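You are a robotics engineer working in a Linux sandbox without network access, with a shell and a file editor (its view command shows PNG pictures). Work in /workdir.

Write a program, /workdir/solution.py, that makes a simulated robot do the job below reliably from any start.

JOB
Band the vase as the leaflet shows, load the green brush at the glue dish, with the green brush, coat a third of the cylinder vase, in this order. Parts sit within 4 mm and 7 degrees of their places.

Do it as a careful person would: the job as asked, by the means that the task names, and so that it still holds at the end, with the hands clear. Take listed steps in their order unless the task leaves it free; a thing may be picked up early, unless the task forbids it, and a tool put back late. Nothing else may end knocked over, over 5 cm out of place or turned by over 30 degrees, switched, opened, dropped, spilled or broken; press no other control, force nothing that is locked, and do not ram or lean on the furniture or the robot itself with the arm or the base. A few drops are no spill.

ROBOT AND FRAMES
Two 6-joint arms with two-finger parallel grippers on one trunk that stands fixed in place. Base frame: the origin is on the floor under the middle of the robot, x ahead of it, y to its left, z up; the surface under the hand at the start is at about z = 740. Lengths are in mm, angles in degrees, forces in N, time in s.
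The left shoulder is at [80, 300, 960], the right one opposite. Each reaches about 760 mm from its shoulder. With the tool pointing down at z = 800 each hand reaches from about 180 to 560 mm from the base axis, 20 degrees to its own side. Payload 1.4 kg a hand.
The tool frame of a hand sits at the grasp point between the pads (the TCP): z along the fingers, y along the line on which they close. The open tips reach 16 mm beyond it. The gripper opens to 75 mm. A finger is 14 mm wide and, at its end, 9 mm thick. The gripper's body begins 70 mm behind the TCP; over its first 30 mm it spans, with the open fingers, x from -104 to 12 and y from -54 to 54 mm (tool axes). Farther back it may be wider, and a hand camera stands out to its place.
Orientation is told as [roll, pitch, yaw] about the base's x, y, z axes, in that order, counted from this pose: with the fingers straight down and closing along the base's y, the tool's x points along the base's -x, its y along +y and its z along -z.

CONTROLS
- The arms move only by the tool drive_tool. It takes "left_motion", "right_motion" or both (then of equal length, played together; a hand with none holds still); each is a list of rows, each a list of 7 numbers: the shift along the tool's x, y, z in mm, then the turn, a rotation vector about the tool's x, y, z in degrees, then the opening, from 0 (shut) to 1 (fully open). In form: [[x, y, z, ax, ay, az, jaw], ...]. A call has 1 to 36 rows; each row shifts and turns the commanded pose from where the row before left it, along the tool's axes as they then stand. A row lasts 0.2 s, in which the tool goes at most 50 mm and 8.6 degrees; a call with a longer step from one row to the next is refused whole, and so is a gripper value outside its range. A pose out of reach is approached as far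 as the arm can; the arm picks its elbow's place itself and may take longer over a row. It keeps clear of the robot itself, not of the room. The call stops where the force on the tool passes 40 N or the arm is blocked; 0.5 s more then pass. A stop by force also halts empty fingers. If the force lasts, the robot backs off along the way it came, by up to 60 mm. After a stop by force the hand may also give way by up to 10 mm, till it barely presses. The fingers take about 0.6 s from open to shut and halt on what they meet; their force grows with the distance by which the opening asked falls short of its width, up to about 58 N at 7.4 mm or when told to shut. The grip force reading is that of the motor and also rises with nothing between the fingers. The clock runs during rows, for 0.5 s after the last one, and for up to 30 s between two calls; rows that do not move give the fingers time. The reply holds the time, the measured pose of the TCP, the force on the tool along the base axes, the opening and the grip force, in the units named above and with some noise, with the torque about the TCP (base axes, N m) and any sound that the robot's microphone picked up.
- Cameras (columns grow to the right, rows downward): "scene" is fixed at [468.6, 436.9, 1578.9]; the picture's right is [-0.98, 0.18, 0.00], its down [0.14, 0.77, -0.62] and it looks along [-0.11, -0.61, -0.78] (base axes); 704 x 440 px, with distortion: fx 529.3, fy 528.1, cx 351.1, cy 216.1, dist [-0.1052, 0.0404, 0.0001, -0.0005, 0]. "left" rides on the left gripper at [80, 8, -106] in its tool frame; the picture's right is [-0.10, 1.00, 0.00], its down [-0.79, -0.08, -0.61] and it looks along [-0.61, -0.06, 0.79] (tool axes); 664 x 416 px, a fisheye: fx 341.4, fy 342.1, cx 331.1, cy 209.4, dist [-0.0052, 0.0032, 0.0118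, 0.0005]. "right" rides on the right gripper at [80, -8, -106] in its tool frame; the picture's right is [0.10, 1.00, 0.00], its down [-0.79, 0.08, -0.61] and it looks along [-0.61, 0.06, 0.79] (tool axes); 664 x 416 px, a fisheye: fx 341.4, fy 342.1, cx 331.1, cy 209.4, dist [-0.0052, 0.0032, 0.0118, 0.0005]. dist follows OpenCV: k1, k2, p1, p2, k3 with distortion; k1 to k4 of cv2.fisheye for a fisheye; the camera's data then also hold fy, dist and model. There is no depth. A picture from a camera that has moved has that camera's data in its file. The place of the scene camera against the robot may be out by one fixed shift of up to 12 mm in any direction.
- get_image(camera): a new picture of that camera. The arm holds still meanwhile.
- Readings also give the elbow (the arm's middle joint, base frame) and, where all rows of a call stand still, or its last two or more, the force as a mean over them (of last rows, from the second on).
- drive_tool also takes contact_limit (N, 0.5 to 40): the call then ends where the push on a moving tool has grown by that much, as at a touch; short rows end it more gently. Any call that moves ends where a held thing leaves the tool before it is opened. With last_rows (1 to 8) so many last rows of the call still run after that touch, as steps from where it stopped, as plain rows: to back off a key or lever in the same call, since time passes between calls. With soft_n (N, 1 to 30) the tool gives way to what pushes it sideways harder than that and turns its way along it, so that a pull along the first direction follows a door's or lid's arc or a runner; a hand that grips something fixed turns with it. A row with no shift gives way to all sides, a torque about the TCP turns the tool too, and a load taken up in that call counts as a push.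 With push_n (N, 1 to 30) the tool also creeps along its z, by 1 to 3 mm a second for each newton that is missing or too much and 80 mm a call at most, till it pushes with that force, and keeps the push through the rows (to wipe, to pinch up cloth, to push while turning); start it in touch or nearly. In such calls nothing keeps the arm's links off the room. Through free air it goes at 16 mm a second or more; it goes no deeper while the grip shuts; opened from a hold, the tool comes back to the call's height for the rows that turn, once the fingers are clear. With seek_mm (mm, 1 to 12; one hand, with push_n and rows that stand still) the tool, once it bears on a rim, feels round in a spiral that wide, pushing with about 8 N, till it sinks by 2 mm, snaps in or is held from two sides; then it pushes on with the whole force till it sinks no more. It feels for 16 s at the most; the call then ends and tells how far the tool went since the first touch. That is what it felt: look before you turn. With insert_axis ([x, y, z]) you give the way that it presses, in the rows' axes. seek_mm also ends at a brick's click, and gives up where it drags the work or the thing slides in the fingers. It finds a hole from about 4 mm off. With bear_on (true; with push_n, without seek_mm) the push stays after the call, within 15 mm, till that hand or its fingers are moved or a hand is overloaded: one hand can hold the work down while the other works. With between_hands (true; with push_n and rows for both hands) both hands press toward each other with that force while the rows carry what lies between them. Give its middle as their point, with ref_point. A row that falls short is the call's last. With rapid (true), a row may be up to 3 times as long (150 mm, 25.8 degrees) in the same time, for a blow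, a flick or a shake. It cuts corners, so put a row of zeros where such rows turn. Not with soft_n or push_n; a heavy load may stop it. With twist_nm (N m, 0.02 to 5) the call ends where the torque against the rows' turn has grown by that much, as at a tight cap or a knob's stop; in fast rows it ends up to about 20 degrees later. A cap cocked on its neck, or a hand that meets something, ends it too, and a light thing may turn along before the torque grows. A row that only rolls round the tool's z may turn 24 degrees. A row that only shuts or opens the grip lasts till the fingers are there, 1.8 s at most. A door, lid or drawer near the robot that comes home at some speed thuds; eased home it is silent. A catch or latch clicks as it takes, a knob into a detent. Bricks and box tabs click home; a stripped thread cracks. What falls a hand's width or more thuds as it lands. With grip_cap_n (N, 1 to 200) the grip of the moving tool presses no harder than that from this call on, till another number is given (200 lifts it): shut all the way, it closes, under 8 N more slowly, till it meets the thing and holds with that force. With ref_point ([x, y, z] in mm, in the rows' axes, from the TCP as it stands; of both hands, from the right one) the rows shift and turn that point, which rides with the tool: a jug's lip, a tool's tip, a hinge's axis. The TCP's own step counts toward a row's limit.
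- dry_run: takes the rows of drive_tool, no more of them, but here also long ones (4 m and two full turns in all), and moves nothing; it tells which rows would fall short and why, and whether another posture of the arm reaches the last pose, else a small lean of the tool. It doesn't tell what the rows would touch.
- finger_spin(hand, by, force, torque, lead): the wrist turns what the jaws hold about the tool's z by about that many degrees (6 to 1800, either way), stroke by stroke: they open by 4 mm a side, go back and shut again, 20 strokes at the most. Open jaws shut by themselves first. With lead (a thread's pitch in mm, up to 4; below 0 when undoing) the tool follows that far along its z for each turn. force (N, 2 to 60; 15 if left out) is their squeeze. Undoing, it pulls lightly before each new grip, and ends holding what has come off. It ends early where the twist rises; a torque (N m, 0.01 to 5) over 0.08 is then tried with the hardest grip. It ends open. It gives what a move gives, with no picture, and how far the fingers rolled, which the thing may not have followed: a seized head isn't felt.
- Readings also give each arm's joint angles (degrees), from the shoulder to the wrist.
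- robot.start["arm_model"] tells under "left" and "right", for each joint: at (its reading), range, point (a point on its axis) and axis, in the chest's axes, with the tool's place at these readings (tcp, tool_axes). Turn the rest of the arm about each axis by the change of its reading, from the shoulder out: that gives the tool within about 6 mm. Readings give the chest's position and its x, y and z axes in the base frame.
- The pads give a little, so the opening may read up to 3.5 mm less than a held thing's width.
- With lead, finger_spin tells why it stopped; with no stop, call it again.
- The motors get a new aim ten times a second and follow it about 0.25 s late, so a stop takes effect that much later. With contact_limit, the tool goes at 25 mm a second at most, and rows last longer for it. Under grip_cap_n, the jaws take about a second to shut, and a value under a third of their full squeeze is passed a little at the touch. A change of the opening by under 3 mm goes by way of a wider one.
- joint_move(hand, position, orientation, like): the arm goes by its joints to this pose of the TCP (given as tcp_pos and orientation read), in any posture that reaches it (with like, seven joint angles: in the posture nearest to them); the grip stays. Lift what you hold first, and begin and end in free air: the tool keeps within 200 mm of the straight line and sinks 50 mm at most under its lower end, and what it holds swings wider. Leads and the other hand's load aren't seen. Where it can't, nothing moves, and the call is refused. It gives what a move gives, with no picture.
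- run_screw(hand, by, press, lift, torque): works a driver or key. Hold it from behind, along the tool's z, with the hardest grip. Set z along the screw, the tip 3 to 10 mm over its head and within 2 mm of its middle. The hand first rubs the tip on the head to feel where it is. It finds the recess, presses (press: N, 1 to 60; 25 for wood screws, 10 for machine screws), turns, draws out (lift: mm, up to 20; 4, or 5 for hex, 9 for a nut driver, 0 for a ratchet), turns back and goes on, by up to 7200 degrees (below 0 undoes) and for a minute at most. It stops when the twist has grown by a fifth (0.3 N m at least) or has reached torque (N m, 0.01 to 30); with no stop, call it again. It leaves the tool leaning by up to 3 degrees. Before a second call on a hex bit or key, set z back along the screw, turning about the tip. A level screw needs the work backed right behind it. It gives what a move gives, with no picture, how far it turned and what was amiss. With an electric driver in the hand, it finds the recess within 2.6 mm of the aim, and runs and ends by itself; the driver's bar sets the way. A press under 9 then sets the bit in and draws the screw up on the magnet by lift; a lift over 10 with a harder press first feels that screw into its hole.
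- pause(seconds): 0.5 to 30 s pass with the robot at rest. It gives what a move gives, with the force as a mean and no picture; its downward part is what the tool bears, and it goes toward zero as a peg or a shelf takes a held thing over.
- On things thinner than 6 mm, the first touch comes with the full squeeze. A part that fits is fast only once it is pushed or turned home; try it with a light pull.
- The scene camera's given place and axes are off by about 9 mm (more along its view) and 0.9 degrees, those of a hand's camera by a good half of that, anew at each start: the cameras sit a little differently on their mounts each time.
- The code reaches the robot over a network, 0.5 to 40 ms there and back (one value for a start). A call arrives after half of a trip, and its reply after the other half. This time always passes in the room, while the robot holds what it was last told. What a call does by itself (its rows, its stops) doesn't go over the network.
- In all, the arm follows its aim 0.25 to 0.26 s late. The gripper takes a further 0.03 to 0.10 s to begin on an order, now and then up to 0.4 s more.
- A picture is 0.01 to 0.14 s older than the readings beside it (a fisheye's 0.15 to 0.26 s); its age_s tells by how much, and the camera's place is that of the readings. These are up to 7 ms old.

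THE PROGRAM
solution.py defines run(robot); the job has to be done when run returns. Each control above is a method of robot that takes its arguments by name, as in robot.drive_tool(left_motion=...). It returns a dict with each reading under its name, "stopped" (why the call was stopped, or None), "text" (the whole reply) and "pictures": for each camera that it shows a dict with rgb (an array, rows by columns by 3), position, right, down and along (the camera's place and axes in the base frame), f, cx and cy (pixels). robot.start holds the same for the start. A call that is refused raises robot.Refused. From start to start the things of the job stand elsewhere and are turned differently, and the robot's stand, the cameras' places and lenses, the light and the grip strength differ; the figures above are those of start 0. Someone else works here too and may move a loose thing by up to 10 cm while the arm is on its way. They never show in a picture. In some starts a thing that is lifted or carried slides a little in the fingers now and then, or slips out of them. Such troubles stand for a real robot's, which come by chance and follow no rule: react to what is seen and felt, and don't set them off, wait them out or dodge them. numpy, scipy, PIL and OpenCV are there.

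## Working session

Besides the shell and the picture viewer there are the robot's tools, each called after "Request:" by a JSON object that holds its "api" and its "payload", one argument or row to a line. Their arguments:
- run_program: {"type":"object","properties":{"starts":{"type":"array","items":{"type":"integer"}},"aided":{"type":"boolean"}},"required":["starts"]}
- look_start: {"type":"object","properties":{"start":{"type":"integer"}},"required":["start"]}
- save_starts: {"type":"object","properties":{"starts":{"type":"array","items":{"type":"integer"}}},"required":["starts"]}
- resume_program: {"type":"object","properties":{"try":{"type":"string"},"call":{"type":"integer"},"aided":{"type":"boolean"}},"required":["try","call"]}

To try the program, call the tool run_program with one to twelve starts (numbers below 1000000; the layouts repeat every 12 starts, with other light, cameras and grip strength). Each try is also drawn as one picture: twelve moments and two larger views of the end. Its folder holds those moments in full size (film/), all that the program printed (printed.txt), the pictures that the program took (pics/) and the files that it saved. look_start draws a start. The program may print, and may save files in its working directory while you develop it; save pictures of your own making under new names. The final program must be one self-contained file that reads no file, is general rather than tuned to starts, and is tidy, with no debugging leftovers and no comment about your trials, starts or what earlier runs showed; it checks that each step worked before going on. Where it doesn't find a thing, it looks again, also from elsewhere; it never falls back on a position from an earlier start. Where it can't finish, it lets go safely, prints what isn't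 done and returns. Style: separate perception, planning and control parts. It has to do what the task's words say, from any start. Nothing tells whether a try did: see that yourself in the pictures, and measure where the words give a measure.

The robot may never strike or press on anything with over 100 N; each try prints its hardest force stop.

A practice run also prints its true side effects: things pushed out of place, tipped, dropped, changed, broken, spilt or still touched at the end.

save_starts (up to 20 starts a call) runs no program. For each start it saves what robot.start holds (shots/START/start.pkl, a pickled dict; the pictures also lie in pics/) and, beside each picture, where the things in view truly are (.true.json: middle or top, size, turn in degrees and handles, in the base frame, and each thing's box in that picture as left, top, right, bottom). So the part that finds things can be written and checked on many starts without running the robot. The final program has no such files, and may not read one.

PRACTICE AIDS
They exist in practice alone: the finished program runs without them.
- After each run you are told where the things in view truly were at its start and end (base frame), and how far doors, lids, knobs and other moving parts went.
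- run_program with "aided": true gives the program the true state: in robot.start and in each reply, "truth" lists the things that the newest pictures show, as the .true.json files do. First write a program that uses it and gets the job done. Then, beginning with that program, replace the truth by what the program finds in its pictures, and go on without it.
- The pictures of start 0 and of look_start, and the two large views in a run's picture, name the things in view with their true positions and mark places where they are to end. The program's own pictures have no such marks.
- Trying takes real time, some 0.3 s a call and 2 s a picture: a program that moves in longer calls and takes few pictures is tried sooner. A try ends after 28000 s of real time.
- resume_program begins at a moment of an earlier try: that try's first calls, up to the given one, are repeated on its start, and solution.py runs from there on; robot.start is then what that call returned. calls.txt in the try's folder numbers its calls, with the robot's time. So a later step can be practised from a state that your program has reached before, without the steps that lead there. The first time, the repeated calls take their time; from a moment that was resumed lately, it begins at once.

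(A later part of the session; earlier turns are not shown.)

```bash
cd /workdir; cat src/30_view.py src/35_shapes.py
```

```text
# ======================================================================================
# Perception: pictures and outlines
# ======================================================================================

OPPONENT = np.array([[0.33, 0.45, 0.22], [-0.9, 0.0, 0.9], [-0.5, 1.0, -0.5]], np.float32)
ANY, BRIGHTER, BLUER, GREENER = np.zeros(3), X, Y, Z
PIXEL_SPREAD = 1.0


class View:
    """One picture, with its camera's lens and pose and the gradients that outlines are matched to."""

    def __init__(self, picture):
        left, _, right = np.linalg.svd(np.column_stack([picture["right"], picture["down"], picture["along"]]))
        self.given = pose(left @ right, picture["position"])
        self.pose, self.posture = self.given, None
        self.focal = np.array([picture["f"], picture.get("fy", picture["f"])])
        self.centre = np.array([picture["cx"], picture["cy"]])
        self.lens = np.r_[picture.get("dist", []), np.zeros(5)]
        self.fisheye = picture.get("model") == "fisheye"
        rgb = np.asarray(picture["rgb"], np.float32)
        self.height, self.width = rgb.shape[:2]
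        brightness = rgb.min(axis=2)
        low, high = np.percentile(brightness, [86, 98])
        bright = rgb[(brightness >= low) & (brightness <= high)]
        unclipped = bright[bright.max(axis=1) < 252]
        self.white = np.maximum(np.median(unclipped if len(unclipped) > 500 else bright, axis=0), 20)
        self.rgb = cv2.GaussianBlur(rgb / self.white, (0, 0), 0.5)
        self.colour = self.rgb @ OPPONENT.T
        self.colour[..., 1:] = cv2.GaussianBlur(self.colour[..., 1:], (0, 0), 0.9)
        gain = 1 / (8 * np.sqrt(np.maximum(cv2.blur(self.colour[..., 0], (7, 7)), 0.15)))[..., None]
        self.dx = cv2.Sobel(self.colour, cv2.CV_32F, 1, 0) * gain
        self.dy = cv2.Sobel(self.colour, cv2.CV_32F, 0, 1) * gain
        self.free = np.zeros((self.height, self.width), np.uint8)
        self.free[2:-2, 2:-2] = 1
        self.open_to = np.full((self.height, self.width), 9999, np.float32)

    @property
    def eye(self):
        return self.pose[:3, 3]

    def project(self, points):
        """Pixels of points in the base frame; points out of the lens's field go far outside."""
        p = local(self.pose, points)
        across = np.hypot(p[..., 0], p[..., 1]) + 1e-9
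        angle = np.arctan2(across, p[..., 2])
        k = self.lens
        if self.fisheye:
            a = np.minimum(angle, 1.35) ** 2
            plane = p[..., :2] * (angle * (1 + a * (k[0] + a * (k[1] + a * (k[2] + a * k[3])))) / across)[..., None]
        else:
            plane = p[..., :2] * (np.tan(np.minimum(angle, 1.1)) / across)[..., None]
            x, y = plane[..., 0], plane[..., 1]
            r = x * x + y * y
            skew = np.stack([2 * k[2] * x * y + k[3] * (r + 2 * x * x), k[2] * (r + 2 * y * y) + 2 * k[3] * x * y], -1)
            r = np.minimum(r, 1.0)
            plane = plane * (1 + r * (k[0] + r * (k[1] + r * k[4])))[..., None] + skew
        return plane * self.focal + self.centre

    def rays(self, pixels):
        """Unit directions, in the base frame, in which these pixels look."""
        plane = (np.asarray(pixels, float) - self.centre) / self.focal
        bent = np.linalg.norm(plane, axis=-1) + 1e-9
        true, k = bent, self.lens
        for _ in range(8):
            a = true * true
            true = bent / (1 + a * (k[0] + a * (k[1] + (a * (k[2] + a * k[3]) if self.fisheye else a * k[4]))))
        angle = true if self.fisheye else np.arctan(true)
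        ray = np.concatenate([plane * (np.sin(angle) / bent)[..., None], np.cos(angle)[..., None]], -1)
        return ray @ self.pose[:3, :3].T

    def on_level(self, pixels, z):
        rays = self.rays(pixels)
        return self.eye + rays * ((z - self.eye[2]) / np.minimum(rays[..., 2], -1e-3))[..., None]

    def sample(self, image, pixels, smooth=True):
        """Values of an image of this view at pixels of any shape; zero outside of it."""
        flat = np.asarray(pixels, np.float32).reshape(-1, 2)
        count = len(flat)
        grid = np.zeros((count // 1024 + 1, 1024, 2), np.float32)
        grid.reshape(-1, 2)[:count] = flat
        values = cv2.remap(image, grid, None, cv2.INTER_LINEAR if smooth else cv2.INTER_NEAREST)
        return values.reshape(grid.size // 2, -1)[:count].reshape(np.shape(pixels)[:-1] + image.shape[2:])

    def sees(self, points, pixels=None):
        pixels = self.project(points) if pixels is None else pixels
        offsets = points - self.eye
        return self.sample(self.open_to * self.free, pixels, smooth=False) ** 2 > dot(offsets, offsets)

    def hide(self, points, margin=2):
        """Mark what a convex body covers as not to be looked at."""
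        pixels = np.clip(self.project(points), -2000, 2000)
        hull = cv2.convexHull(np.round(pixels).astype(np.int32))
        cv2.fillConvexPoly(self.free, hull, 0)
        cv2.polylines(self.free, [hull], True, 0, 2 * margin + 1)

    def hide_behind_balls(self, balls):
        """Mark what lies behind some balls (x, y, z, radius) as not in sight."""
        seen = local(self.pose, balls[:, :3])
        distances = np.linalg.norm(seen, axis=1)
        radii = 1.15 * self.focal[0] * balls[:, 3] / (distances if self.fisheye else seen[:, 2]) + 1
        pixels = self.project(balls[:, :3])
        for k in np.argsort(-distances):
            if seen[k, 2] > balls[k, 3]:
                cv2.circle(self.open_to, np.round(pixels[k]).astype(int).tolist(), round(radii[k]), float(distances[k]), -1)

    def hide_behind_boxes(self, boxes):
        """Mark what lies behind some boxes as not in sight."""
        rays = self.rays(np.mgrid[1.5:self.width:4, 1.5:self.height:4].T)
        for box in boxes:
            origin, ways = local(box.frame, self.eye), rays @ box.frame[:3, :3] + 1e-9
            walls = np.array([-box.half - origin, box.half - origin])[:, None, None] / ways
            entering, leaving = walls.min(0).max(-1), walls.max(0).min(-1)
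            distances = np.where((entering > 0) & (entering < leaving), entering, 9999).astype(np.float32)
            self.open_to = np.minimum(self.open_to, cv2.resize(distances, self.free.shape[::-1], interpolation=cv2.INTER_NEAREST))

    def edge_strength(self, pixels, normals, change):
        """How much of an edge lies across the normals: of the given change of colour, or of any if that is zero."""
        dx, dy = self.sample(self.dx, pixels), self.sample(self.dy, pixels)
        nx, ny = normals[..., :1].astype(np.float32), normals[..., 1:].astype(np.float32)
        across, along = dx * nx + dy * ny, dy * nx - dx * ny
        any_change = np.sqrt(dot(across, across)) - 0.7 * np.sqrt(dot(along, along))
        this_change = dot(across, change) - 0.7 * np.abs(dot(along, change))
        strength = np.where(change.any(axis=-1), this_change, any_change)
        return np.maximum(strength, 0) * self.sample(self.free, pixels, smooth=False)


@dataclass
class Outline:
    """Points on a thing's visible edges, in its own frame.

    `change` is how the colour changes toward the side that `outward` points to, and `contrast` is
    the edge strength from which an edge counts as half sure."""
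    points: np.ndarray
    tangents: np.ndarray
    outward: np.ndarray
    change: np.ndarray
    contrast: np.ndarray

    @staticmethod
    def of(points, tangents, outward, change=ANY, contrast=0.015, keep=True):
        count = len(points)
        parts = [np.broadcast_to(v, (count, 3)) for v in (points, tangents, outward, change)]
        parts.append(np.broadcast_to(contrast, count))
        return Outline(*(part[np.broadcast_to(keep, count)] for part in parts))

    @staticmethod
    def line(a, b, count, outward, **style):
        share = (np.arange(count)[:, None] + 0.5) / count
        a, b = np.asarray(a, float), np.asarray(b, float)
        return Outline.of(a + (b - a) * share, unit(b - a), outward, **style)

    @staticmethod
    def join(outlines):
        return Outline(*(np.concatenate(parts) for parts in zip(*(vars(o).values() for o in outlines))))

    def only(self, keep):
        return Outline(*(part[keep] for part in vars(self).values()))

    def at(self, frame):
        rotation = frame[:3, :3].T
        return replace(self, points=carry(frame, self.points), tangents=self.tangents @ rotation, outward=self.outward @ rotation)

    def in_view(self, view, frame):
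        """The points' places, their pixels, and the picture's outward normals there."""
        points = carry(frame, self.points)
        pixels = view.project(points)
        along = unit(view.project(points + 0.5 * self.tangents @ frame[:3, :3].T) - pixels)
        normals = np.stack([along[:, 1], -along[:, 0]], axis=1)
        beyond = view.project(points + 0.5 * self.outward @ frame[:3, :3].T) - pixels
        return points, pixels, normals * np.where((beyond * normals).sum(1) < 0, -1, 1)[:, None]


@dataclass
class Match:
    """A pose fitted to pictures: `support` is the share of the seen outline that met an edge."""
    pose: np.ndarray
    support: float = 0.0
    seen: int = 0
    information: np.ndarray = field(default_factory=lambda: np.zeros((6, 6)))

    def covariance_at(self, point, prior):
        """How uncertain the fit leaves a point of the thing."""
        about = transport(self.pose[:3, 3], point)[:3]
        return about @ np.linalg.solve(np.eye(6) + prior @ self.information / PIXEL_SPREAD ** 2, prior) @ about.T


def edges_near(view, outline, frame, covariance, peaks=5):
    """For each outline point: its pixel shift per step of the frame, and the edges along its normal."""
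    points, pixels, normals = outline.in_view(view, frame)
    slope = np.stack([((view.project(points + 0.2 * axis) - pixels) * normals).sum(1) for axis in (X, Y, Z)], 1) / 0.2
    jacobian = np.c_[slope, np.cross(points - frame[:3, 3], slope) * RAD]
    visible = view.sees(points, pixels)
    jacobian, pixels, normals, outline = jacobian[visible], pixels[visible], normals[visible], outline.only(visible)
    if not visible.any():
        return jacobian, np.zeros((0, peaks)), np.zeros((0, peaks))
    reach = np.clip(2.5 * np.sqrt(np.einsum("ni,ij,nj->n", jacobian, covariance, jacobian)) + 2, 3, 60)
    offsets = np.arange(-math.ceil(reach.max()), math.ceil(reach.max()) + 0.5)
    probes = pixels[:, None] + offsets[:, None] * normals[:, None]
    tangents = normals[:, None, ::-1] * [1, -1]
    profile = sum(view.edge_strength(probes + side * tangents, normals[:, None], outline.change[:, None])
                  for side in (-1, 0, 1)) / 3
    before, here, after = profile[:, :-2], profile[:, 1:-1], profile[:, 2:]
    places = offsets[1:-1] + 0.5 * (before - after) / np.minimum(before - 2 * here + after, -1e-9)
    crest = (here >= before) & (here > after) & (np.abs(offsets[1:-1]) <= reach[:, None])
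    sureness = crest * here ** 2 / (here ** 2 + outline.contrast[:, None] ** 2)
    best = np.argsort(-sureness, axis=1)[:, :peaks]
    sureness = np.take_along_axis(sureness, best, 1)
    return jacobian, np.where(sureness > 0, np.take_along_axis(places, best, 1), 0), sureness


def best_step(jacobian, places, sureness, mean, covariance, tries):
    """The step, near `mean`, that lays most outline points on edges. Also gives each point's weight."""
    precision = np.linalg.inv(covariance)
    draws = np.random.default_rng(0).standard_normal((tries, 6)) @ np.linalg.cholesky(covariance).T
    steps = np.vstack([np.zeros(6), mean, mean + draws])
    spread = float(np.sqrt(np.einsum("ni,ij,nj->n", jacobian, covariance, jacobian).mean()))
    widths = np.geomspace(max(spread / 3, 1.0) if tries else 1.0, 0.6, 7)
    for width, kept in zip(widths, (60, 30, 15, 8, 4, 2, 1)):
        for _ in range(2):
            gaps = places - (steps @ jacobian.T)[..., None]
            votes = sureness * np.exp(-0.5 * np.minimum((gaps / width) ** 2, 40))
            pick = votes.argmax(2)[..., None]
            weights = np.take_along_axis(votes, pick, 2)[..., 0]
            cost = 0.5 * np.einsum("ki,ij,kj->k", steps - mean, precision, steps - mean)
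            order = np.argsort(cost - weights.sum(1))[:kept]
            weights, aims = weights[order], places[np.arange(len(places)), pick[order, :, 0]]
            normal = np.einsum("kn,ni,nj->kij", weights / width ** 2, jacobian, jacobian, optimize=True) + precision
            right = (weights * aims / width ** 2) @ jacobian + precision @ mean
            steps = np.linalg.solve(normal, right[..., None])[..., 0]
    return steps[0], weights[0]


def align(views, shape, guess, spread, tries=300):
    """Fit a shape's pose to the edges in some views.

    shape(eye) gives the Outline as seen from a point in the shape's frame. spread is the guess's
    uncertainty: six standard deviations or their covariance."""
    covariance = np.diag(np.square(spread)) if np.ndim(spread) == 1 else spread
    covariance = covariance + 1e-6 * np.eye(6)
    match = Match(guess)
    for scale, draws in ((1.0, tries), (0.1, tries // 3), (0.0, 0)):
        frame = match.pose
        found = [edges_near(v, shape(local(frame, v.eye)), frame, covariance * scale) for v in views]
        jacobian, places, sureness = (np.concatenate(part) for part in zip(*found))
        if len(jacobian) < 8:
            return Match(guess)
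        step, weights = best_step(jacobian, places, sureness, difference(guess, frame), covariance, draws)
        match = Match(nudged(frame, step), float(weights.mean()), len(weights), (jacobian.T * weights) @ jacobian)
    return match



def spread_about(pivot, spread, frame):
    """Covariance of a frame that shifts and turns with these standard deviations in a pivot's frame."""
    about = transport(pivot[:3, 3], frame[:3, 3]) @ np.kron(np.eye(2), pivot[:3, :3])
    return about @ np.diag(np.square(spread)) @ about.T



# ======================================================================================
# Perception: what the things look like
# ======================================================================================

TABLE_Z = 740.0
BOARD_Z, BOARD_HALF, BOARD_RIM = 748.0, np.array([200.0, 110.0]), 2.2


def finger_shape(hand, opening):
    """The fingers' outline as the hand's camera sees it, in the tool frame."""
    outer = np.array([(7.5, 2.1, 13.4), (7.5, 6.8, -12.7), (7.5, 22.5, -50.5)])
    inner = np.array([(0.1, 0, 15.4), (-4.1, 0, 15.2), (-16.4, 0, 1.6), (-43.1, 0, -39.0)])
    tip = np.array([(7.5, 0.3, 13.7), (7.5, 1.7, 13.7)])
    style = dict(change=BRIGHTER, contrast=0.04)
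    lines = []
    for side in (-1, 1):
        for corners, counts, outward in ((outer, (12, 24), side * Y), (inner, (4, 12, 10), -side * Y), (tip, (3,), Z)):
            corners = (corners + opening / 2 * Y) * [1, side, 1]
            lines += [Outline.line(a, b, count, outward, **style) for a, b, count in zip(corners, corners[1:], counts)]
    side = SIDE[hand]
    lines.append(Outline.line((7.5, side * (opening / 2 - 15), -63.9), (7.5, side * (opening / 2 - 30), -63.9), 8, Z, **style))
    lines.append(Outline.line((0.6, -side, -70.55), (0.6, -13 * side, -70.55), 8, Z, **style))
    outline = Outline.join(lines)
    return lambda eye: outline


def rectangle_sides(half):
    corners = np.c_[np.multiply(half, [[1, 1], [-1, 1], [-1, -1], [1, -1]]), np.zeros(4)]
    return [(a, b, np.cross(unit(b - a), Z)) for a, b in zip(corners, np.roll(corners, -1, axis=0))]


def board_shape(eye):
    """The board's far edges against the table and the near edges of its felt; the frame is on its top."""
    lines = []
    for a, b, outward in rectangle_sides(BOARD_HALF):
        count = int(length(b - a) / 6)
        if (eye - a) @ outward > -0.1 * eye[2]:
            inset = BOARD_RIM * outward
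            lines.append(Outline.line(a - inset, b - inset, count, outward, change=-BLUER, contrast=0.015))
        else:
            lines.append(Outline.line(a, b, count, outward, change=unit(BRIGHTER - BLUER), contrast=0.04))
    return Outline.join(lines)


NEAR, FAR, ROUND = (0, 80), (80, 180), (0, 180)


def circle(eye, radius, z, count, arc=ROUND, **style):
    """A circle about z, or the part of it that lies between two angles from the eye's side."""
    turns = (np.arange(count) + 0.5) / count * 360 - 180
    angles = (heading(eye) + turns[(abs(turns) >= arc[0]) & (abs(turns) <= arc[1])]) * RAD
    outward = np.c_[np.cos(angles), np.sin(angles), np.zeros(len(angles))]
    return Outline.of(radius * outward + z * Z, np.cross(Z, outward), outward, **style)


def flanks(eye, radius, bottom, top, count, **style):
    """The two lines along which the eye grazes a cylinder about z."""
    spread = math.degrees(math.acos(min(radius / max(math.hypot(eye[0], eye[1]), 1e-6), 1)))
    sides = [direction(heading(eye) + sign * spread) for sign in (-1, 1)]
    return Outline.join(Outline.line(radius * side + bottom * Z, radius * side + top * Z, count, side, keep=spread > 45, **style)
                        for side in sides)


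def elevation_of(eye, z):
    return math.degrees(math.atan2(eye[2] - z, math.hypot(eye[0], eye[1])))


def band_shape(height, rim, bore):
    def shape(eye):
        above = elevation_of(eye, height)
        return Outline.join([
            flanks(eye, 29.5, 2, height - 2, 4 if above > 25 else 8, contrast=0.025),
            circle(eye, 29.5, 0, 36, NEAR, contrast=0.02, keep=above < 68),
            circle(eye, rim, height, 44, NEAR, change=-BRIGHTER, contrast=0.03, keep=above > 8),
            circle(eye, rim, height, 44, FAR if above > 0 else NEAR, contrast=0.03),
            circle(eye, bore, height, 44, change=BRIGHTER, contrast=0.03, keep=above > 14)])
    return shape


def vase_shape(eye):
    above = elevation_of(eye, 145)
    glass = dict(change=unit(BRIGHTER + BLUER), contrast=0.02)
    return Outline.join([
        flanks(eye, 25.1, 3, 142, 24, **glass),
        circle(eye, 24.3, 0, 40, NEAR if elevation_of(eye, 0) > 0 else FAR, contrast=0.015),
        circle(eye, 22.0, 8.7, 30, NEAR if elevation_of(eye, 8.7) > 0 else FAR, **glass),
        circle(eye, 25.2, 145, 40, FAR if above > 0 else NEAR, contrast=0.015),
        circle(eye, 24.8, 145, 40, NEAR, change=-BRIGHTER, contrast=0.012, keep=above > 8)])


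def pedestal_shape(eye):
    above = elevation_of(eye, 64)
    return Outline.join([
        circle(eye, 51.6, 0, 64, NEAR, contrast=0.015),
        circle(eye, 51.5, 5.9, 64, (80, 125), contrast=0.015),
        flanks(eye, 31.0, 50, 62, 4, contrast=0.015),
        circle(eye, 30.1, 47.7, 30, NEAR, change=BRIGHTER, contrast=0.012),
        circle(eye, 31.2, 64, 44, FAR, contrast=0.015, keep=above > 5),
        circle(eye, 31.2, 64, 44, NEAR, change=-BRIGHTER, contrast=0.012, keep=above > 12),
        circle(eye, 25.1, 64, 44, FAR, change=BRIGHTER, contrast=0.015, keep=above > 18),
        circle(eye, 26.1, 50.6, 44, (115, 180), change=-BRIGHTER, contrast=0.015, keep=above > 25)])


def lathed(sections):
    """Points on a body along x, from its elliptic sections: x, half width and half thickness."""
    angles = np.arange(20) * 18 * RAD
    return (np.array(sections, float)[:, None] * np.c_[np.ones(20), np.cos(angles), np.sin(angles)]).reshape(-1, 3)


def silhouette(eye, bodies, count):
    """The outline that some convex bodies around the origin show together. Each is given by its points and its style."""
    sight = unit(-eye)
    side = unit(np.cross(sight, X + 1e-3 * Y))

    def flat(points):
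        return ((points - eye) @ np.c_[side, np.cross(sight, side)] / ((points - eye) @ sight)[:, None]).astype(np.float32)

    hulls = [points[cv2.convexHull(flat(points), returnPoints=False)[:, 0]] for points, _ in bodies]
    spans = [np.linalg.norm(unit(np.roll(hull, -1, axis=0) - eye) - unit(hull - eye), axis=1) ** 0.7 for hull in hulls]
    spacing, outlines = sum(span.sum() for span in spans) / count, []
    for hull, span, (_, style) in zip(hulls, spans, bodies):
        ends = np.cumsum(span)
        marks = np.arange(spacing / 2, ends[-1], spacing)
        edge = np.searchsorted(ends, marks)
        along = (np.roll(hull, -1, axis=0) - hull)[edge]
        points = hull[edge] + along * (1 - (ends[edge] - marks) / span[edge])[:, None]
        outward = unit(np.cross(along, points - eye))
        others = [flat(other) for other in hulls if other is not hull]
        clear = [all(cv2.pointPolygonTest(other, point.tolist(), False) < 0 for other in others) for point in flat(points + 0.3 * outward)]
        outlines.append(Outline.of(points, unit(along), outward, keep=np.array(clear, bool), **style))
    return Outline.join(outlines)


HANDLE = lathed([(x, radius, radius) for x, radius in ((-106.2, 0.9), (-104.2, 2.2), (-69, 3.62), (-29, 4.92), (11, 5.58), (43.2, 4.9))])
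FERRULE = lathed([(43.2, 4.35, 4.35), (80.3, 9.6, 2.2)])
BRISTLES = lathed([(80.3, 9.6, 2.2), (94, 10.9, 2.2), (106.2, 10.1, 0.8)])
BRUSH_TIP, BRUSH_HALF_WIDTH = 106.0, 10.0


def brush_shape(eye):
    """The brush, with x toward its bristles and z across their flat face."""
    across = unit(np.cross(X, eye))
    collar = 43.2 * X + 4.5 * np.cross(across, X)
    end_on = abs(unit(eye - collar)[0]) > 0.85
    plain = dict(contrast=0.02)
    green, gold = (plain, plain) if end_on else (dict(change=-GREENER, contrast=0.012), dict(change=BLUER, contrast=0.025))
    return Outline.join([silhouette(eye, [(HANDLE, green), (FERRULE, gold), (BRISTLES, plain)], 130),
                         Outline.line(collar - 2.5 * across, collar + 2.5 * across, 5, X, change=-BLUER, contrast=0.025, keep=not end_on)])


def gripper_shape(hand, opening):
    """The front part of a hand's fingers as another camera sees it, in the tool frame."""
    def shape(eye):
        outline = silhouette(eye, [(hull, dict(change=BRIGHTER, contrast=0.03)) for hull in gripper_hulls(hand, opening)[:4]], 160)
        return outline.only(outline.points[:, 2] > -45)
    return shape


GLUE_HALF, GLUE_CORNER, GLUE_LEVEL = np.array([28.7, 57.7]), 18.4, 9.6
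DISH_HALF, DISH_HEIGHT = np.array([32.0, 64.0]), 26.0


def dish_shape(eye):
    """The edge of the glue, which is bluer than the glass around it."""
    style = dict(change=-unit(BLUER + 0.25 * BRIGHTER), contrast=0.012)
    lines = []
    for a, b, outward in rectangle_sides(GLUE_HALF - GLUE_CORNER):
        corner = np.array([direction(heading(outward) + angle) for angle in (12, 34, 56, 78)])
        out = GLUE_CORNER * outward + GLUE_LEVEL * Z
        lines += [Outline.line(a + out, b + out, round(length(b - a) / 4), outward, **style),
                  Outline.of(b + GLUE_CORNER * corner + GLUE_LEVEL * Z, np.cross(Z, corner), corner, **style)]
    return Outline.join(lines)


LEAFLET_HALF_WIDTH, LEAFLET_LENGTH = 210.0, 297.0
LEAFLET_SHEET = pose(turn(61 * X), (0, 0, 6))


def leaflet_shape(eye):
    """The sheet's edges, its ruled lines and its one large round figure; the frame is under its lower edge."""
    w, h = LEAFLET_HALF_WIDTH, LEAFLET_LENGTH
    lines = [Outline.line((-w, 0, 0), (w, 0, 0), 40, -Y, change=-BRIGHTER, contrast=0.03),
             Outline.line((-w, h, 0), (w, h, 0), 20, Y, change=-BRIGHTER, contrast=0.03),
             Outline.line((-200, 140, 0), (200, 140, 0), 30, Y, contrast=0.015),
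             *(Outline.line((x, 8, 0), (x, 265, 0), 20, X, contrast=0.015) for x in (-w, -68, 68, w))]
    figure = circle(X, 51.5, 0, 30, change=BRIGHTER, contrast=0.03)
    return Outline.join([*lines, figure.at(pose(position=(135, 65, 0)))]).at(LEAFLET_SHEET)


@dataclass(eq=False)
class Kind:
    """What is known of a thing beforehand. A round thing's frame is at the middle of its foot, with z up its axis."""
    name: str
    shape: Callable
    solids: list
    radius: float = 0.0
    height: float = 0.0
    balls: np.ndarray = None
    weight: float = 0.0
    grip_width: float = 0.0

    def middle(self, frame):
        return carry(frame, self.height / 2 * Z)


def ball_ring(radius, z, size, count):
    return np.array([(*(radius * direction(angle) + z * Z), size) for angle in np.arange(count) * 360 / count])


PEDESTAL = Kind("pedestal", pedestal_shape, [drum(52, 0, 11), drum(32, 0, 18), drum(20, 0, 48), drum(31.5, 47, 64)], 52, 64,
                np.vstack([ball_ring(46, 6, 6, 14), ball_ring(22, 55, 9, 8)]), 4.3, 62.0)
VASE = Kind("vase", vase_shape, [drum(25, 0, 145)], 25, 145,
            np.vstack([ball_row((0, 0, 25, 25), (0, 0, 120, 25), 5), ball_ring(18, 7, 7, 8), ball_ring(18, 138, 7, 8)]), 2.0, 49.4)
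WIDE_BAND = Kind("wide band", band_shape(20, 29.5, 26.5), [drum(29, 0, 20)], 29, 20, ball_ring(20, 10, 10, 8), 0.3, 55.8)
LIPPED_BAND = Kind("lipped band", band_shape(16, 28.6, 21.5), [drum(29, 0, 16)], 29, 16, ball_ring(21, 8, 8, 8), 0.3, 55.8)
BRUSH = Kind("brush", brush_shape, [block((-106, -5, -5), (60, 5, 5)), block((60, -10, -4), (106, 10, 4))],
             balls=np.vstack([ball_row((-102, 0, 0, 4), (55, 0, 0, 6), 12), ball_row((70, 0, 0, 8), (98, 0, 0, 9), 3)]), weight=0.15)
DISH = Kind("glue dish", dish_shape, [block((*-DISH_HALF, 0), (*DISH_HALF, DISH_HEIGHT))])
LEAFLET = Kind("leaflet", leaflet_shape, [block((-212, -8, -50), (212, 299, 1)).at(LEAFLET_SHEET), block((-212, 60, 0), (212, 192, 100)),
                                          block((-212, 120, 0), (212, 192, 220))])
BOARD_SOLIDS = [block((*-BOARD_HALF, -8), (*BOARD_HALF, 0)), block((-82, -100, 0), (-68, -60, 24)), block((18, -100, 0), (32, -60, 24))]
BRUSH_ON_RESTS = pose(position=(-12, -80, 23))
KINDS = (LEAFLET, PEDESTAL, VASE, WIDE_BAND, LIPPED_BAND, BRUSH, DISH)
SCREENS = {PEDESTAL: drum(31, 48, 63), WIDE_BAND: drum(30, 0, 20), LIPPED_BAND: drum(30, 0, 16)}


@dataclass
class Seat:
    """Where a part belongs on its base: the heights there at which its foot enters and comes to rest,
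    and by how much it may miss the mouth."""
    base: Kind
    mouth: float
    rest: float
    slack: float


SEATS = {VASE: Seat(PEDESTAL, 64, 50, 1.5), WIDE_BAND: Seat(VASE, 145, 14, 0.8), LIPPED_BAND: Seat(VASE, 145, 132, 0.8)}


def shape_among(kinds, places):
    """The outline of some things as one shape, in the first one's frame, less what the others hide of it."""
    to_first = inverse(places[kinds[0]])

    def shape(eye):
        outlines = []
        for kind in kinds:
            frame = to_first @ places[kind]
            outline = kind.shape(local(frame, eye)).at(frame)
            sights = outline.points[:, None] + unit(eye - outline.points)[:, None] * np.arange(3, 100, 4)[:, None]
            for other in SCREENS.keys() & places.keys() - {kind}:
                clear = SCREENS[other].at(to_first @ places[other]).distance(sights).min(axis=1) > 0
                outline, sights = outline.only(clear), sights[clear]
            outlines.append(outline)
        return Outline.join(outlines)
    return shape
```

```bash
cd /workdir; cat src/36_search.py src/40_calibration.py
```

```text
# ======================================================================================
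# Perception: searching for things
# ======================================================================================

AREA_LOW, AREA_HIGH = np.array([100.0, -560.0]), np.array([900.0, 560.0])


def level_grid(low, high, spacing, z):
    """Points on a level, by rows of y and columns of x."""
    xs, ys = np.meshgrid(np.arange(low[0], high[0], spacing), np.arange(low[1], high[1], spacing))
    return np.stack([xs, ys, np.full(xs.shape, z)], axis=-1)


def find_board(views):
    """Roughly the board's pose, with its y away from the robot."""
    spacing = 4.0
    grid = level_grid(AREA_LOW, AREA_HIGH, spacing, BOARD_Z)
    evidence = np.zeros(grid.shape[:2], np.float32)
    for view in views:
        pixels = view.project(grid)
        light, blue, green = np.moveaxis(view.sample(view.colour, pixels), -1, 0)
        felt = (blue > 0.16 * light) & (light > 0.22) & (np.abs(green) < 0.1 * light)
        evidence += (felt - 0.6 * (light > 0.7) * ~felt) * view.sees(grid, pixels)
    offsets = level_grid((-232, -232), (233, 233), spacing, 0)
    best, board = -np.inf, None
    for yaw in np.arange(-180, 0, 1.5):
        inside = np.clip((BOARD_HALF - np.abs(local(flat_pose(0, 0, 0, yaw), offsets)[..., :2])).min(-1) / spacing, 0, 1)
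        scores = cv2.filter2D(np.clip(evidence, -1, 1), -1, (inside / inside.sum()).astype(np.float32), borderType=cv2.BORDER_CONSTANT)
        if scores.max() > best:
            best, board = scores.max(), flat_pose(*grid.reshape(-1, 3)[scores.argmax()], yaw)
    return board


USUAL_EYE = np.array([220.0, 0.0, 300.0])
CHANCE_SUPPORT = 0.2


def frames_of(rotations, positions):
    frames = np.zeros(np.shape(positions)[:-1] + (4, 4)) + np.eye(4)
    frames[..., :3, :3], frames[..., :3, 3] = rotations, positions
    return frames


def turns(vectors):
    return Rotation.from_rotvec(vectors, degrees=True).as_matrix()


def beyond_board(board, places):
    """How far places lie outside the board, and which way."""
    on_board = local(board, places)[..., :2]
    beyond = (on_board - np.clip(on_board, -BOARD_HALF, BOARD_HALF)) @ board[:3, :2].T
    return np.linalg.norm(beyond, axis=-1), unit(beyond)


def on_ground(board, places):
    return np.c_[places[:, :2], np.where(beyond_board(board, places)[0] > 0, TABLE_Z, BOARD_Z)]


def standing(board, places, radius):
    """Poses of a round thing that stands at these places: on the board, on the table, or aslant on the board's edge."""
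    gap, outward = beyond_board(board, places)
    slope = np.arcsin((BOARD_Z - TABLE_Z) / (radius + gap)) * ((gap > 0) & (gap < radius))
    height = np.where(gap > 0, TABLE_Z + radius * np.sin(slope), BOARD_Z)
    return frames_of(turns(np.cross(Z, outward) * slope[:, None] / RAD), np.c_[places[:, :2], height])


def lying(places, yaws):
    """Level poses at all these places with all these headings."""
    return frames_of(turns(np.outer(yaws, Z)), np.repeat(places[:, None], len(yaws), axis=1)).reshape(-1, 4, 4)


def toppled(board, leaflet):
    """Poses of the vase lying flat or leaning on the leaflet."""
    ground = on_ground(board, level_grid(AREA_LOW, AREA_HIGH, 10.0, TABLE_Z).reshape(-1, 3))
    poses = [lying(ground, np.arange(0, 360, 15)) @ pose(turn(90 * Y), (-VASE.height / 2, 0, VASE.radius))]
    if leaflet is not None:
        bases = lying(ground[np.abs(local(leaflet, ground)[:, 1] + 50) < 75], heading(leaflet[:3, 1]) + np.arange(-60, 61, 12))
        for tilt in range(20, 76, 7):
            leaning = bases @ pose(turn(tilt * Y), VASE.radius * math.sin(tilt * RAD) * Z)
            rim = local(leaflet @ LEAFLET_SHEET, (leaning @ (0, 0, VASE.height, 1))[:, :3])
            poses.append(leaning[(np.abs(rim[:, 2] - 18) < 16) & (np.abs(rim[:, 0]) < LEAFLET_HALF_WIDTH + 20)])
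    return np.concatenate(poses)


def most_coloured(views, places, colour, count):
    """The places that show most of a colour, in the views that see them."""
    total, seen = np.zeros(len(places)), np.zeros(len(places))
    for view in views:
        pixels = view.project(places)
        visible = view.sees(places, pixels)
        total += visible * colour(*view.sample(view.colour, pixels).T)
        seen += visible
    return places[np.argsort(-total / (seen + 0.7))[:count]]


def rough_scores(views, kind, frames, count, reach):
    """For many poses of a thing, how much better than chance some of its outline points find an edge within reach."""
    outline = kind.shape(USUAL_EYE)
    outline = outline.only(np.linspace(0, len(outline.points) - 1, min(count, len(outline.points))).astype(int))
    scores = np.zeros(len(frames))
    for view, first in itertools.product(views, range(0, len(frames), 4000)):
        batch = frames[first:first + 4000]
        rotations, origins = batch[:, :3, :3], batch[:, :3, 3]
        if kind.radius:
            axes = rotations[:, :, 2]
            across = unit(np.cross(axes, view.eye - origins))
            rotations = np.stack([np.cross(across, axes), across, axes], axis=-1)
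        points, tangents, outward = (part @ np.swapaxes(rotations, 1, 2) for part in (outline.points, outline.tangents, outline.outward))
        points = points + origins[:, None]
        pixels = view.project(points)
        visible = view.sees(points, pixels)
        along = unit(view.project((points + tangents)[visible]) - pixels[visible])
        facing = np.sign(dot(np.cross(tangents[visible], points[visible] - view.eye), outward[visible]))
        normals = along[:, ::-1] * [1, -1] * facing[:, None]
        which = np.nonzero(visible)
        strength = np.max([view.edge_strength(pixels[visible] + offset * normals, normals, outline.change[which[1]].astype(np.float32))
                           for offset in np.arange(-reach, reach + 1, 2)], axis=0)
        sureness = strength ** 2 / (strength ** 2 + outline.contrast[which[1]] ** 2)
        scores[first:first + 4000] += np.bincount(which[0], sureness - CHANCE_SUPPORT, len(batch))
    return scores


def merit(match):
    return (match.support - CHANCE_SUPPORT) * math.sqrt(match.seen)


def search(views, kind, frames, spread, count=4):
    """Matches of a thing near the few of these poses that the pictures bear out best, the best first."""
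    frames = frames[np.argsort(-rough_scores(views, kind, frames, 16, 2))[:300]]
    steps = np.random.default_rng(0).normal(0, np.multiply(spread, 0.6), (6, len(frames), 6)).reshape(-1, 6)
    frames = np.tile(frames, (6, 1, 1))
    frames = frames_of(turns(steps[:, 3:]) @ frames[:, :3, :3], frames[:, :3, 3] + steps[:, :3])
    frames = frames[np.argsort(-rough_scores(views, kind, frames, 64, 1))]
    matches = []
    while len(frames) and len(matches) < count:
        matches.append(align(views, kind.shape, frames[0], spread, 150))
        long_axis = 2 if kind.radius else 0
        alike = (np.linalg.norm(frames[:, :3, 3] - frames[0, :3, 3], axis=1) < 14) & (frames[:, :3, long_axis] @ frames[0, :3, long_axis] > 0.9)
        frames = frames[~alike]
    return sorted(matches, key=merit, reverse=True)


def likely_poses(views, kind, board, leaflet):
    """Poses in which a thing may rest, and how far its true pose may be from the nearest of them."""
    places = level_grid(AREA_LOW, AREA_HIGH, 5.0, TABLE_Z).reshape(-1, 3)
    if leaflet is not None:
        places = places[np.any(np.abs(local(leaflet, places)[:, :2] - (0, 95)) > (LEAFLET_HALF_WIDTH, 95), axis=1)]
    if kind is LEAFLET:
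        places = carry(board, level_grid((-160, 105), (160, 235), 6.0, TABLE_Z - BOARD_Z).reshape(-1, 3))
        return lying(places, heading(board[:3, 0]) + np.arange(-15, 16, 2)), (4, 4, 1, 0.3, 0.3, 1.2)
    if kind is DISH:
        places = on_ground(board, places) + GLUE_LEVEL * Z
        places = most_coloured(views, places, lambda light, blue, green: light * (abs(blue - 0.085 * light) < 0.045 * light), 900)
        return lying(places - GLUE_LEVEL * Z, np.arange(0, 180, 7.5)), (3, 3, 1, 0.3, 0.3, 4)
    if kind is BRUSH:
        places = np.vstack([places + (dx, dx, z) for dx in (0, 2.5) for z in (6, 14, 22, 31)])
        places = most_coloured(views, places, lambda light, blue, green: np.minimum(green, 0.06), 400)
        return lying(places, np.arange(0, 360, 4)), (4, 4, 4, 3, 3, 2.5)
    slant = 200 / (kind.radius + kind.height)
    return standing(board, places, kind.radius), (3, 3, 2, slant, slant, 0)



# ======================================================================================
# Perception: where the hands and cameras truly are
# ======================================================================================

BACKLASH = np.array([0.135, 0.04, 0.0, 0.07, 0.095, 0.2])
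JOINT_FLEX = np.array([0.0, 0.0, -0.05, 0.5, 0.9, 0.0])
ARM_SPREAD = np.array([1.0, 1.0, 1.0, 2.0, 2.0, 2.8,        # the joints' zeros
                       0.0, 0.1, 0.15, 0.3, 0.3, 0.0,       # their flex, per N m
                       1.0, 1.0, 1.0, 0.35, 0.35, 0.35,     # the camera on its mount
                       5.0, 4.0, 3.0, 0.4, 0.6, 0.1]) + 1e-3  # the arm on the trunk
SCENE_SPREAD = np.array([9.0, 9.0, 10.0, 0.6, 0.6, 0.6])
POSTURE_SPREAD = np.array([0.6, 0.6, 0.6, 0.12, 0.12, 0.12])


@dataclass
class Posture:
    """An arm as its motors read, and on which side of its backlash (-1 to 1) each joint rests."""
    hand: str
    joints: np.ndarray
    side: np.ndarray = field(default_factory=lambda: np.zeros(6))
    opening: float = FULL_OPENING


class Calibration:
    """A Kalman filter over the arms' hidden errors, the scene camera's, and the board's place."""
    PART = {"left": slice(0, 24), "right": slice(24, 48), "scene": slice(48, 54), "board": slice(54, 57)}

    def __init__(self):
        self.state = np.zeros(57)
        self.covariance = np.diag(np.r_[ARM_SPREAD, ARM_SPREAD, SCENE_SPREAD, 10, 10, 2.5] ** 2)
        self.mount = {hand: nominal_mount(hand) for hand in HANDS}
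        self.mount_support = dict.fromkeys(HANDS, 0.0)
        self.board_settled = False

    @property
    def board(self):
        x, y, yaw = self.state[self.PART["board"]]
        return flat_pose(x, y, BOARD_Z, yaw)

    def frames(self, hand, joints, side=0.0):
        """The true frames of an arm's links and tool, for one posture or an array of them."""
        zeros, flex, mount, trunk = self.state[self.PART[hand]].reshape(4, 6)
        torques = gravity_torques(link_frames(hand, joints))
        frames = link_frames(hand, joints + zeros + (JOINT_FLEX + flex) * torques - BACKLASH * side)
        foot = pose(position=(60, 300 * SIDE[hand], 960))
        frames[..., 6, :, :] = frames[..., 6, :, :] @ nudged(self.mount[hand], mount) @ inverse(self.mount[hand])
        return nudged(foot, trunk) @ inverse(foot) @ frames

    def tool(self, posture):
        return self.frames(posture.hand, posture.joints, posture.side)[6]

    def joints_for(self, hand, tool, side=np.zeros(6), slack=0.0):
        """The motor angles that truly put the tool at a pose, or None."""
        read = tool
        for _ in range(3):
            joints = solve_joints(hand, read, slack + 8)
            if joints is None:
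                return None
            read = tool_pose(hand, joints) @ inverse(self.tool(Posture(hand, joints, side))) @ tool
        return solve_joints(hand, read, slack)

    def camera(self, view):
        """A camera's expected pose, and its step per unit of each number of the state."""
        posture, slopes = view.posture, np.zeros((6, len(self.state)))
        if posture is None:
            slopes[:, self.PART["scene"]] = np.eye(6)
            return nudged(view.given, self.state[self.PART["scene"]]), slopes
        camera = self.tool(posture) @ self.mount[posture.hand]
        frames = link_frames(posture.hand, posture.joints)
        joints = joint_jacobian(frames, camera[:3, 3])
        slopes[:, self.PART[posture.hand]] = np.c_[joints, joints * gravity_torques(frames), np.kron(np.eye(2), frames[-1][:3, :3]),
                                                   transport(frames[0][:3, 3], camera[:3, 3])]
        return camera, slopes

    def find_mount(self, view, posture):
        """Learn where the camera sits on the hand from how it sees the fingers."""
        view.pose = nominal_mount(posture.hand)
        covariance = spread_about(pose(position=view.eye), (4.5, 3.5, 5.0, 0.3, 0.05, 0.3), pose())
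        match = align([view], finger_shape(posture.hand, posture.opening), pose(), covariance, 900)
        if match.support > self.mount_support[posture.hand]:
            self.mount[posture.hand] = inverse(match.pose) @ view.pose
            self.mount_support[posture.hand] = match.support

    def learn(self, view):
        """Match the board in a view, update the state from it and set the view's true pose."""
        view.pose, slopes = self.camera(view)
        board = self.board
        about = transport(view.eye, board[:3, 3])
        seeming = -about @ slopes
        seeming[[0, 1, 5], np.arange(54, 57)] = 1
        own = np.diag(POSTURE_SPREAD ** 2) * (view.posture is not None)
        expected = seeming @ self.covariance @ seeming.T + about @ own @ about.T
        loose = np.trace(expected[:3, :3]) > 40
        match = align([view], board_shape, board, expected * 1.5, 1500 if loose else 100)
        if match.support < 0.5 or match.seen < (70 if loose else 30):
            return False
        step = difference(match.pose, board)
        gain = np.linalg.solve(np.eye(6) + match.information @ expected / PIXEL_SPREAD ** 2, match.information / PIXEL_SPREAD ** 2)
        pull = np.linalg.solve(expected * 1.5 + 1e-6 * np.eye(6), step)
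        pull = pull + gain @ (step - expected @ pull)
        if pull @ expected @ pull > 40:
            return False
        self.state = self.state + self.covariance @ seeming.T @ pull
        self.covariance = self.covariance - self.covariance @ seeming.T @ gain @ seeming @ self.covariance
        view.pose = nudged(self.camera(view)[0], -own @ about.T @ pull)
        return True

    def revise(self, view):
        """Set a view's pose by the board without learning from it. Tells whether the board was matched."""
        before = self.state, self.covariance
        matched = self.learn(view)
        self.state, self.covariance = before
        return matched

    def expect_board(self, views):
        """Forget the board's place, and take it roughly from some views."""
        part, board = self.PART["board"], find_board(views)
        self.state[part] = *board[:2, 3], heading(board[:3, 0])
        self.covariance[part] = self.covariance[:, part] = 0
        self.covariance[part, part] = np.diag(np.square([25.0, 25.0, 3.5]))

    def settle_board(self, views):
        """Find the board's place from several views. It then counts as known, and all else is measured against it."""
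        self.expect_board(views)
        before, outcomes = (self.state, self.covariance), []
        for first in range(len(views)):
            self.state, self.covariance = before
            outcomes.append((sum(self.learn(view) for view in views[first:] + views[:first]), self.state, self.covariance))
            if outcomes[-1][0] >= len(views) - 1:
                break
        _, self.state, covariance = max(outcomes, key=lambda outcome: outcome[0])
        across = covariance[:, self.PART["board"]]
        self.covariance = covariance - across @ np.linalg.solve(across[self.PART["board"]] + 1e-3 * np.eye(3), across.T)
        self.board_settled = True
```

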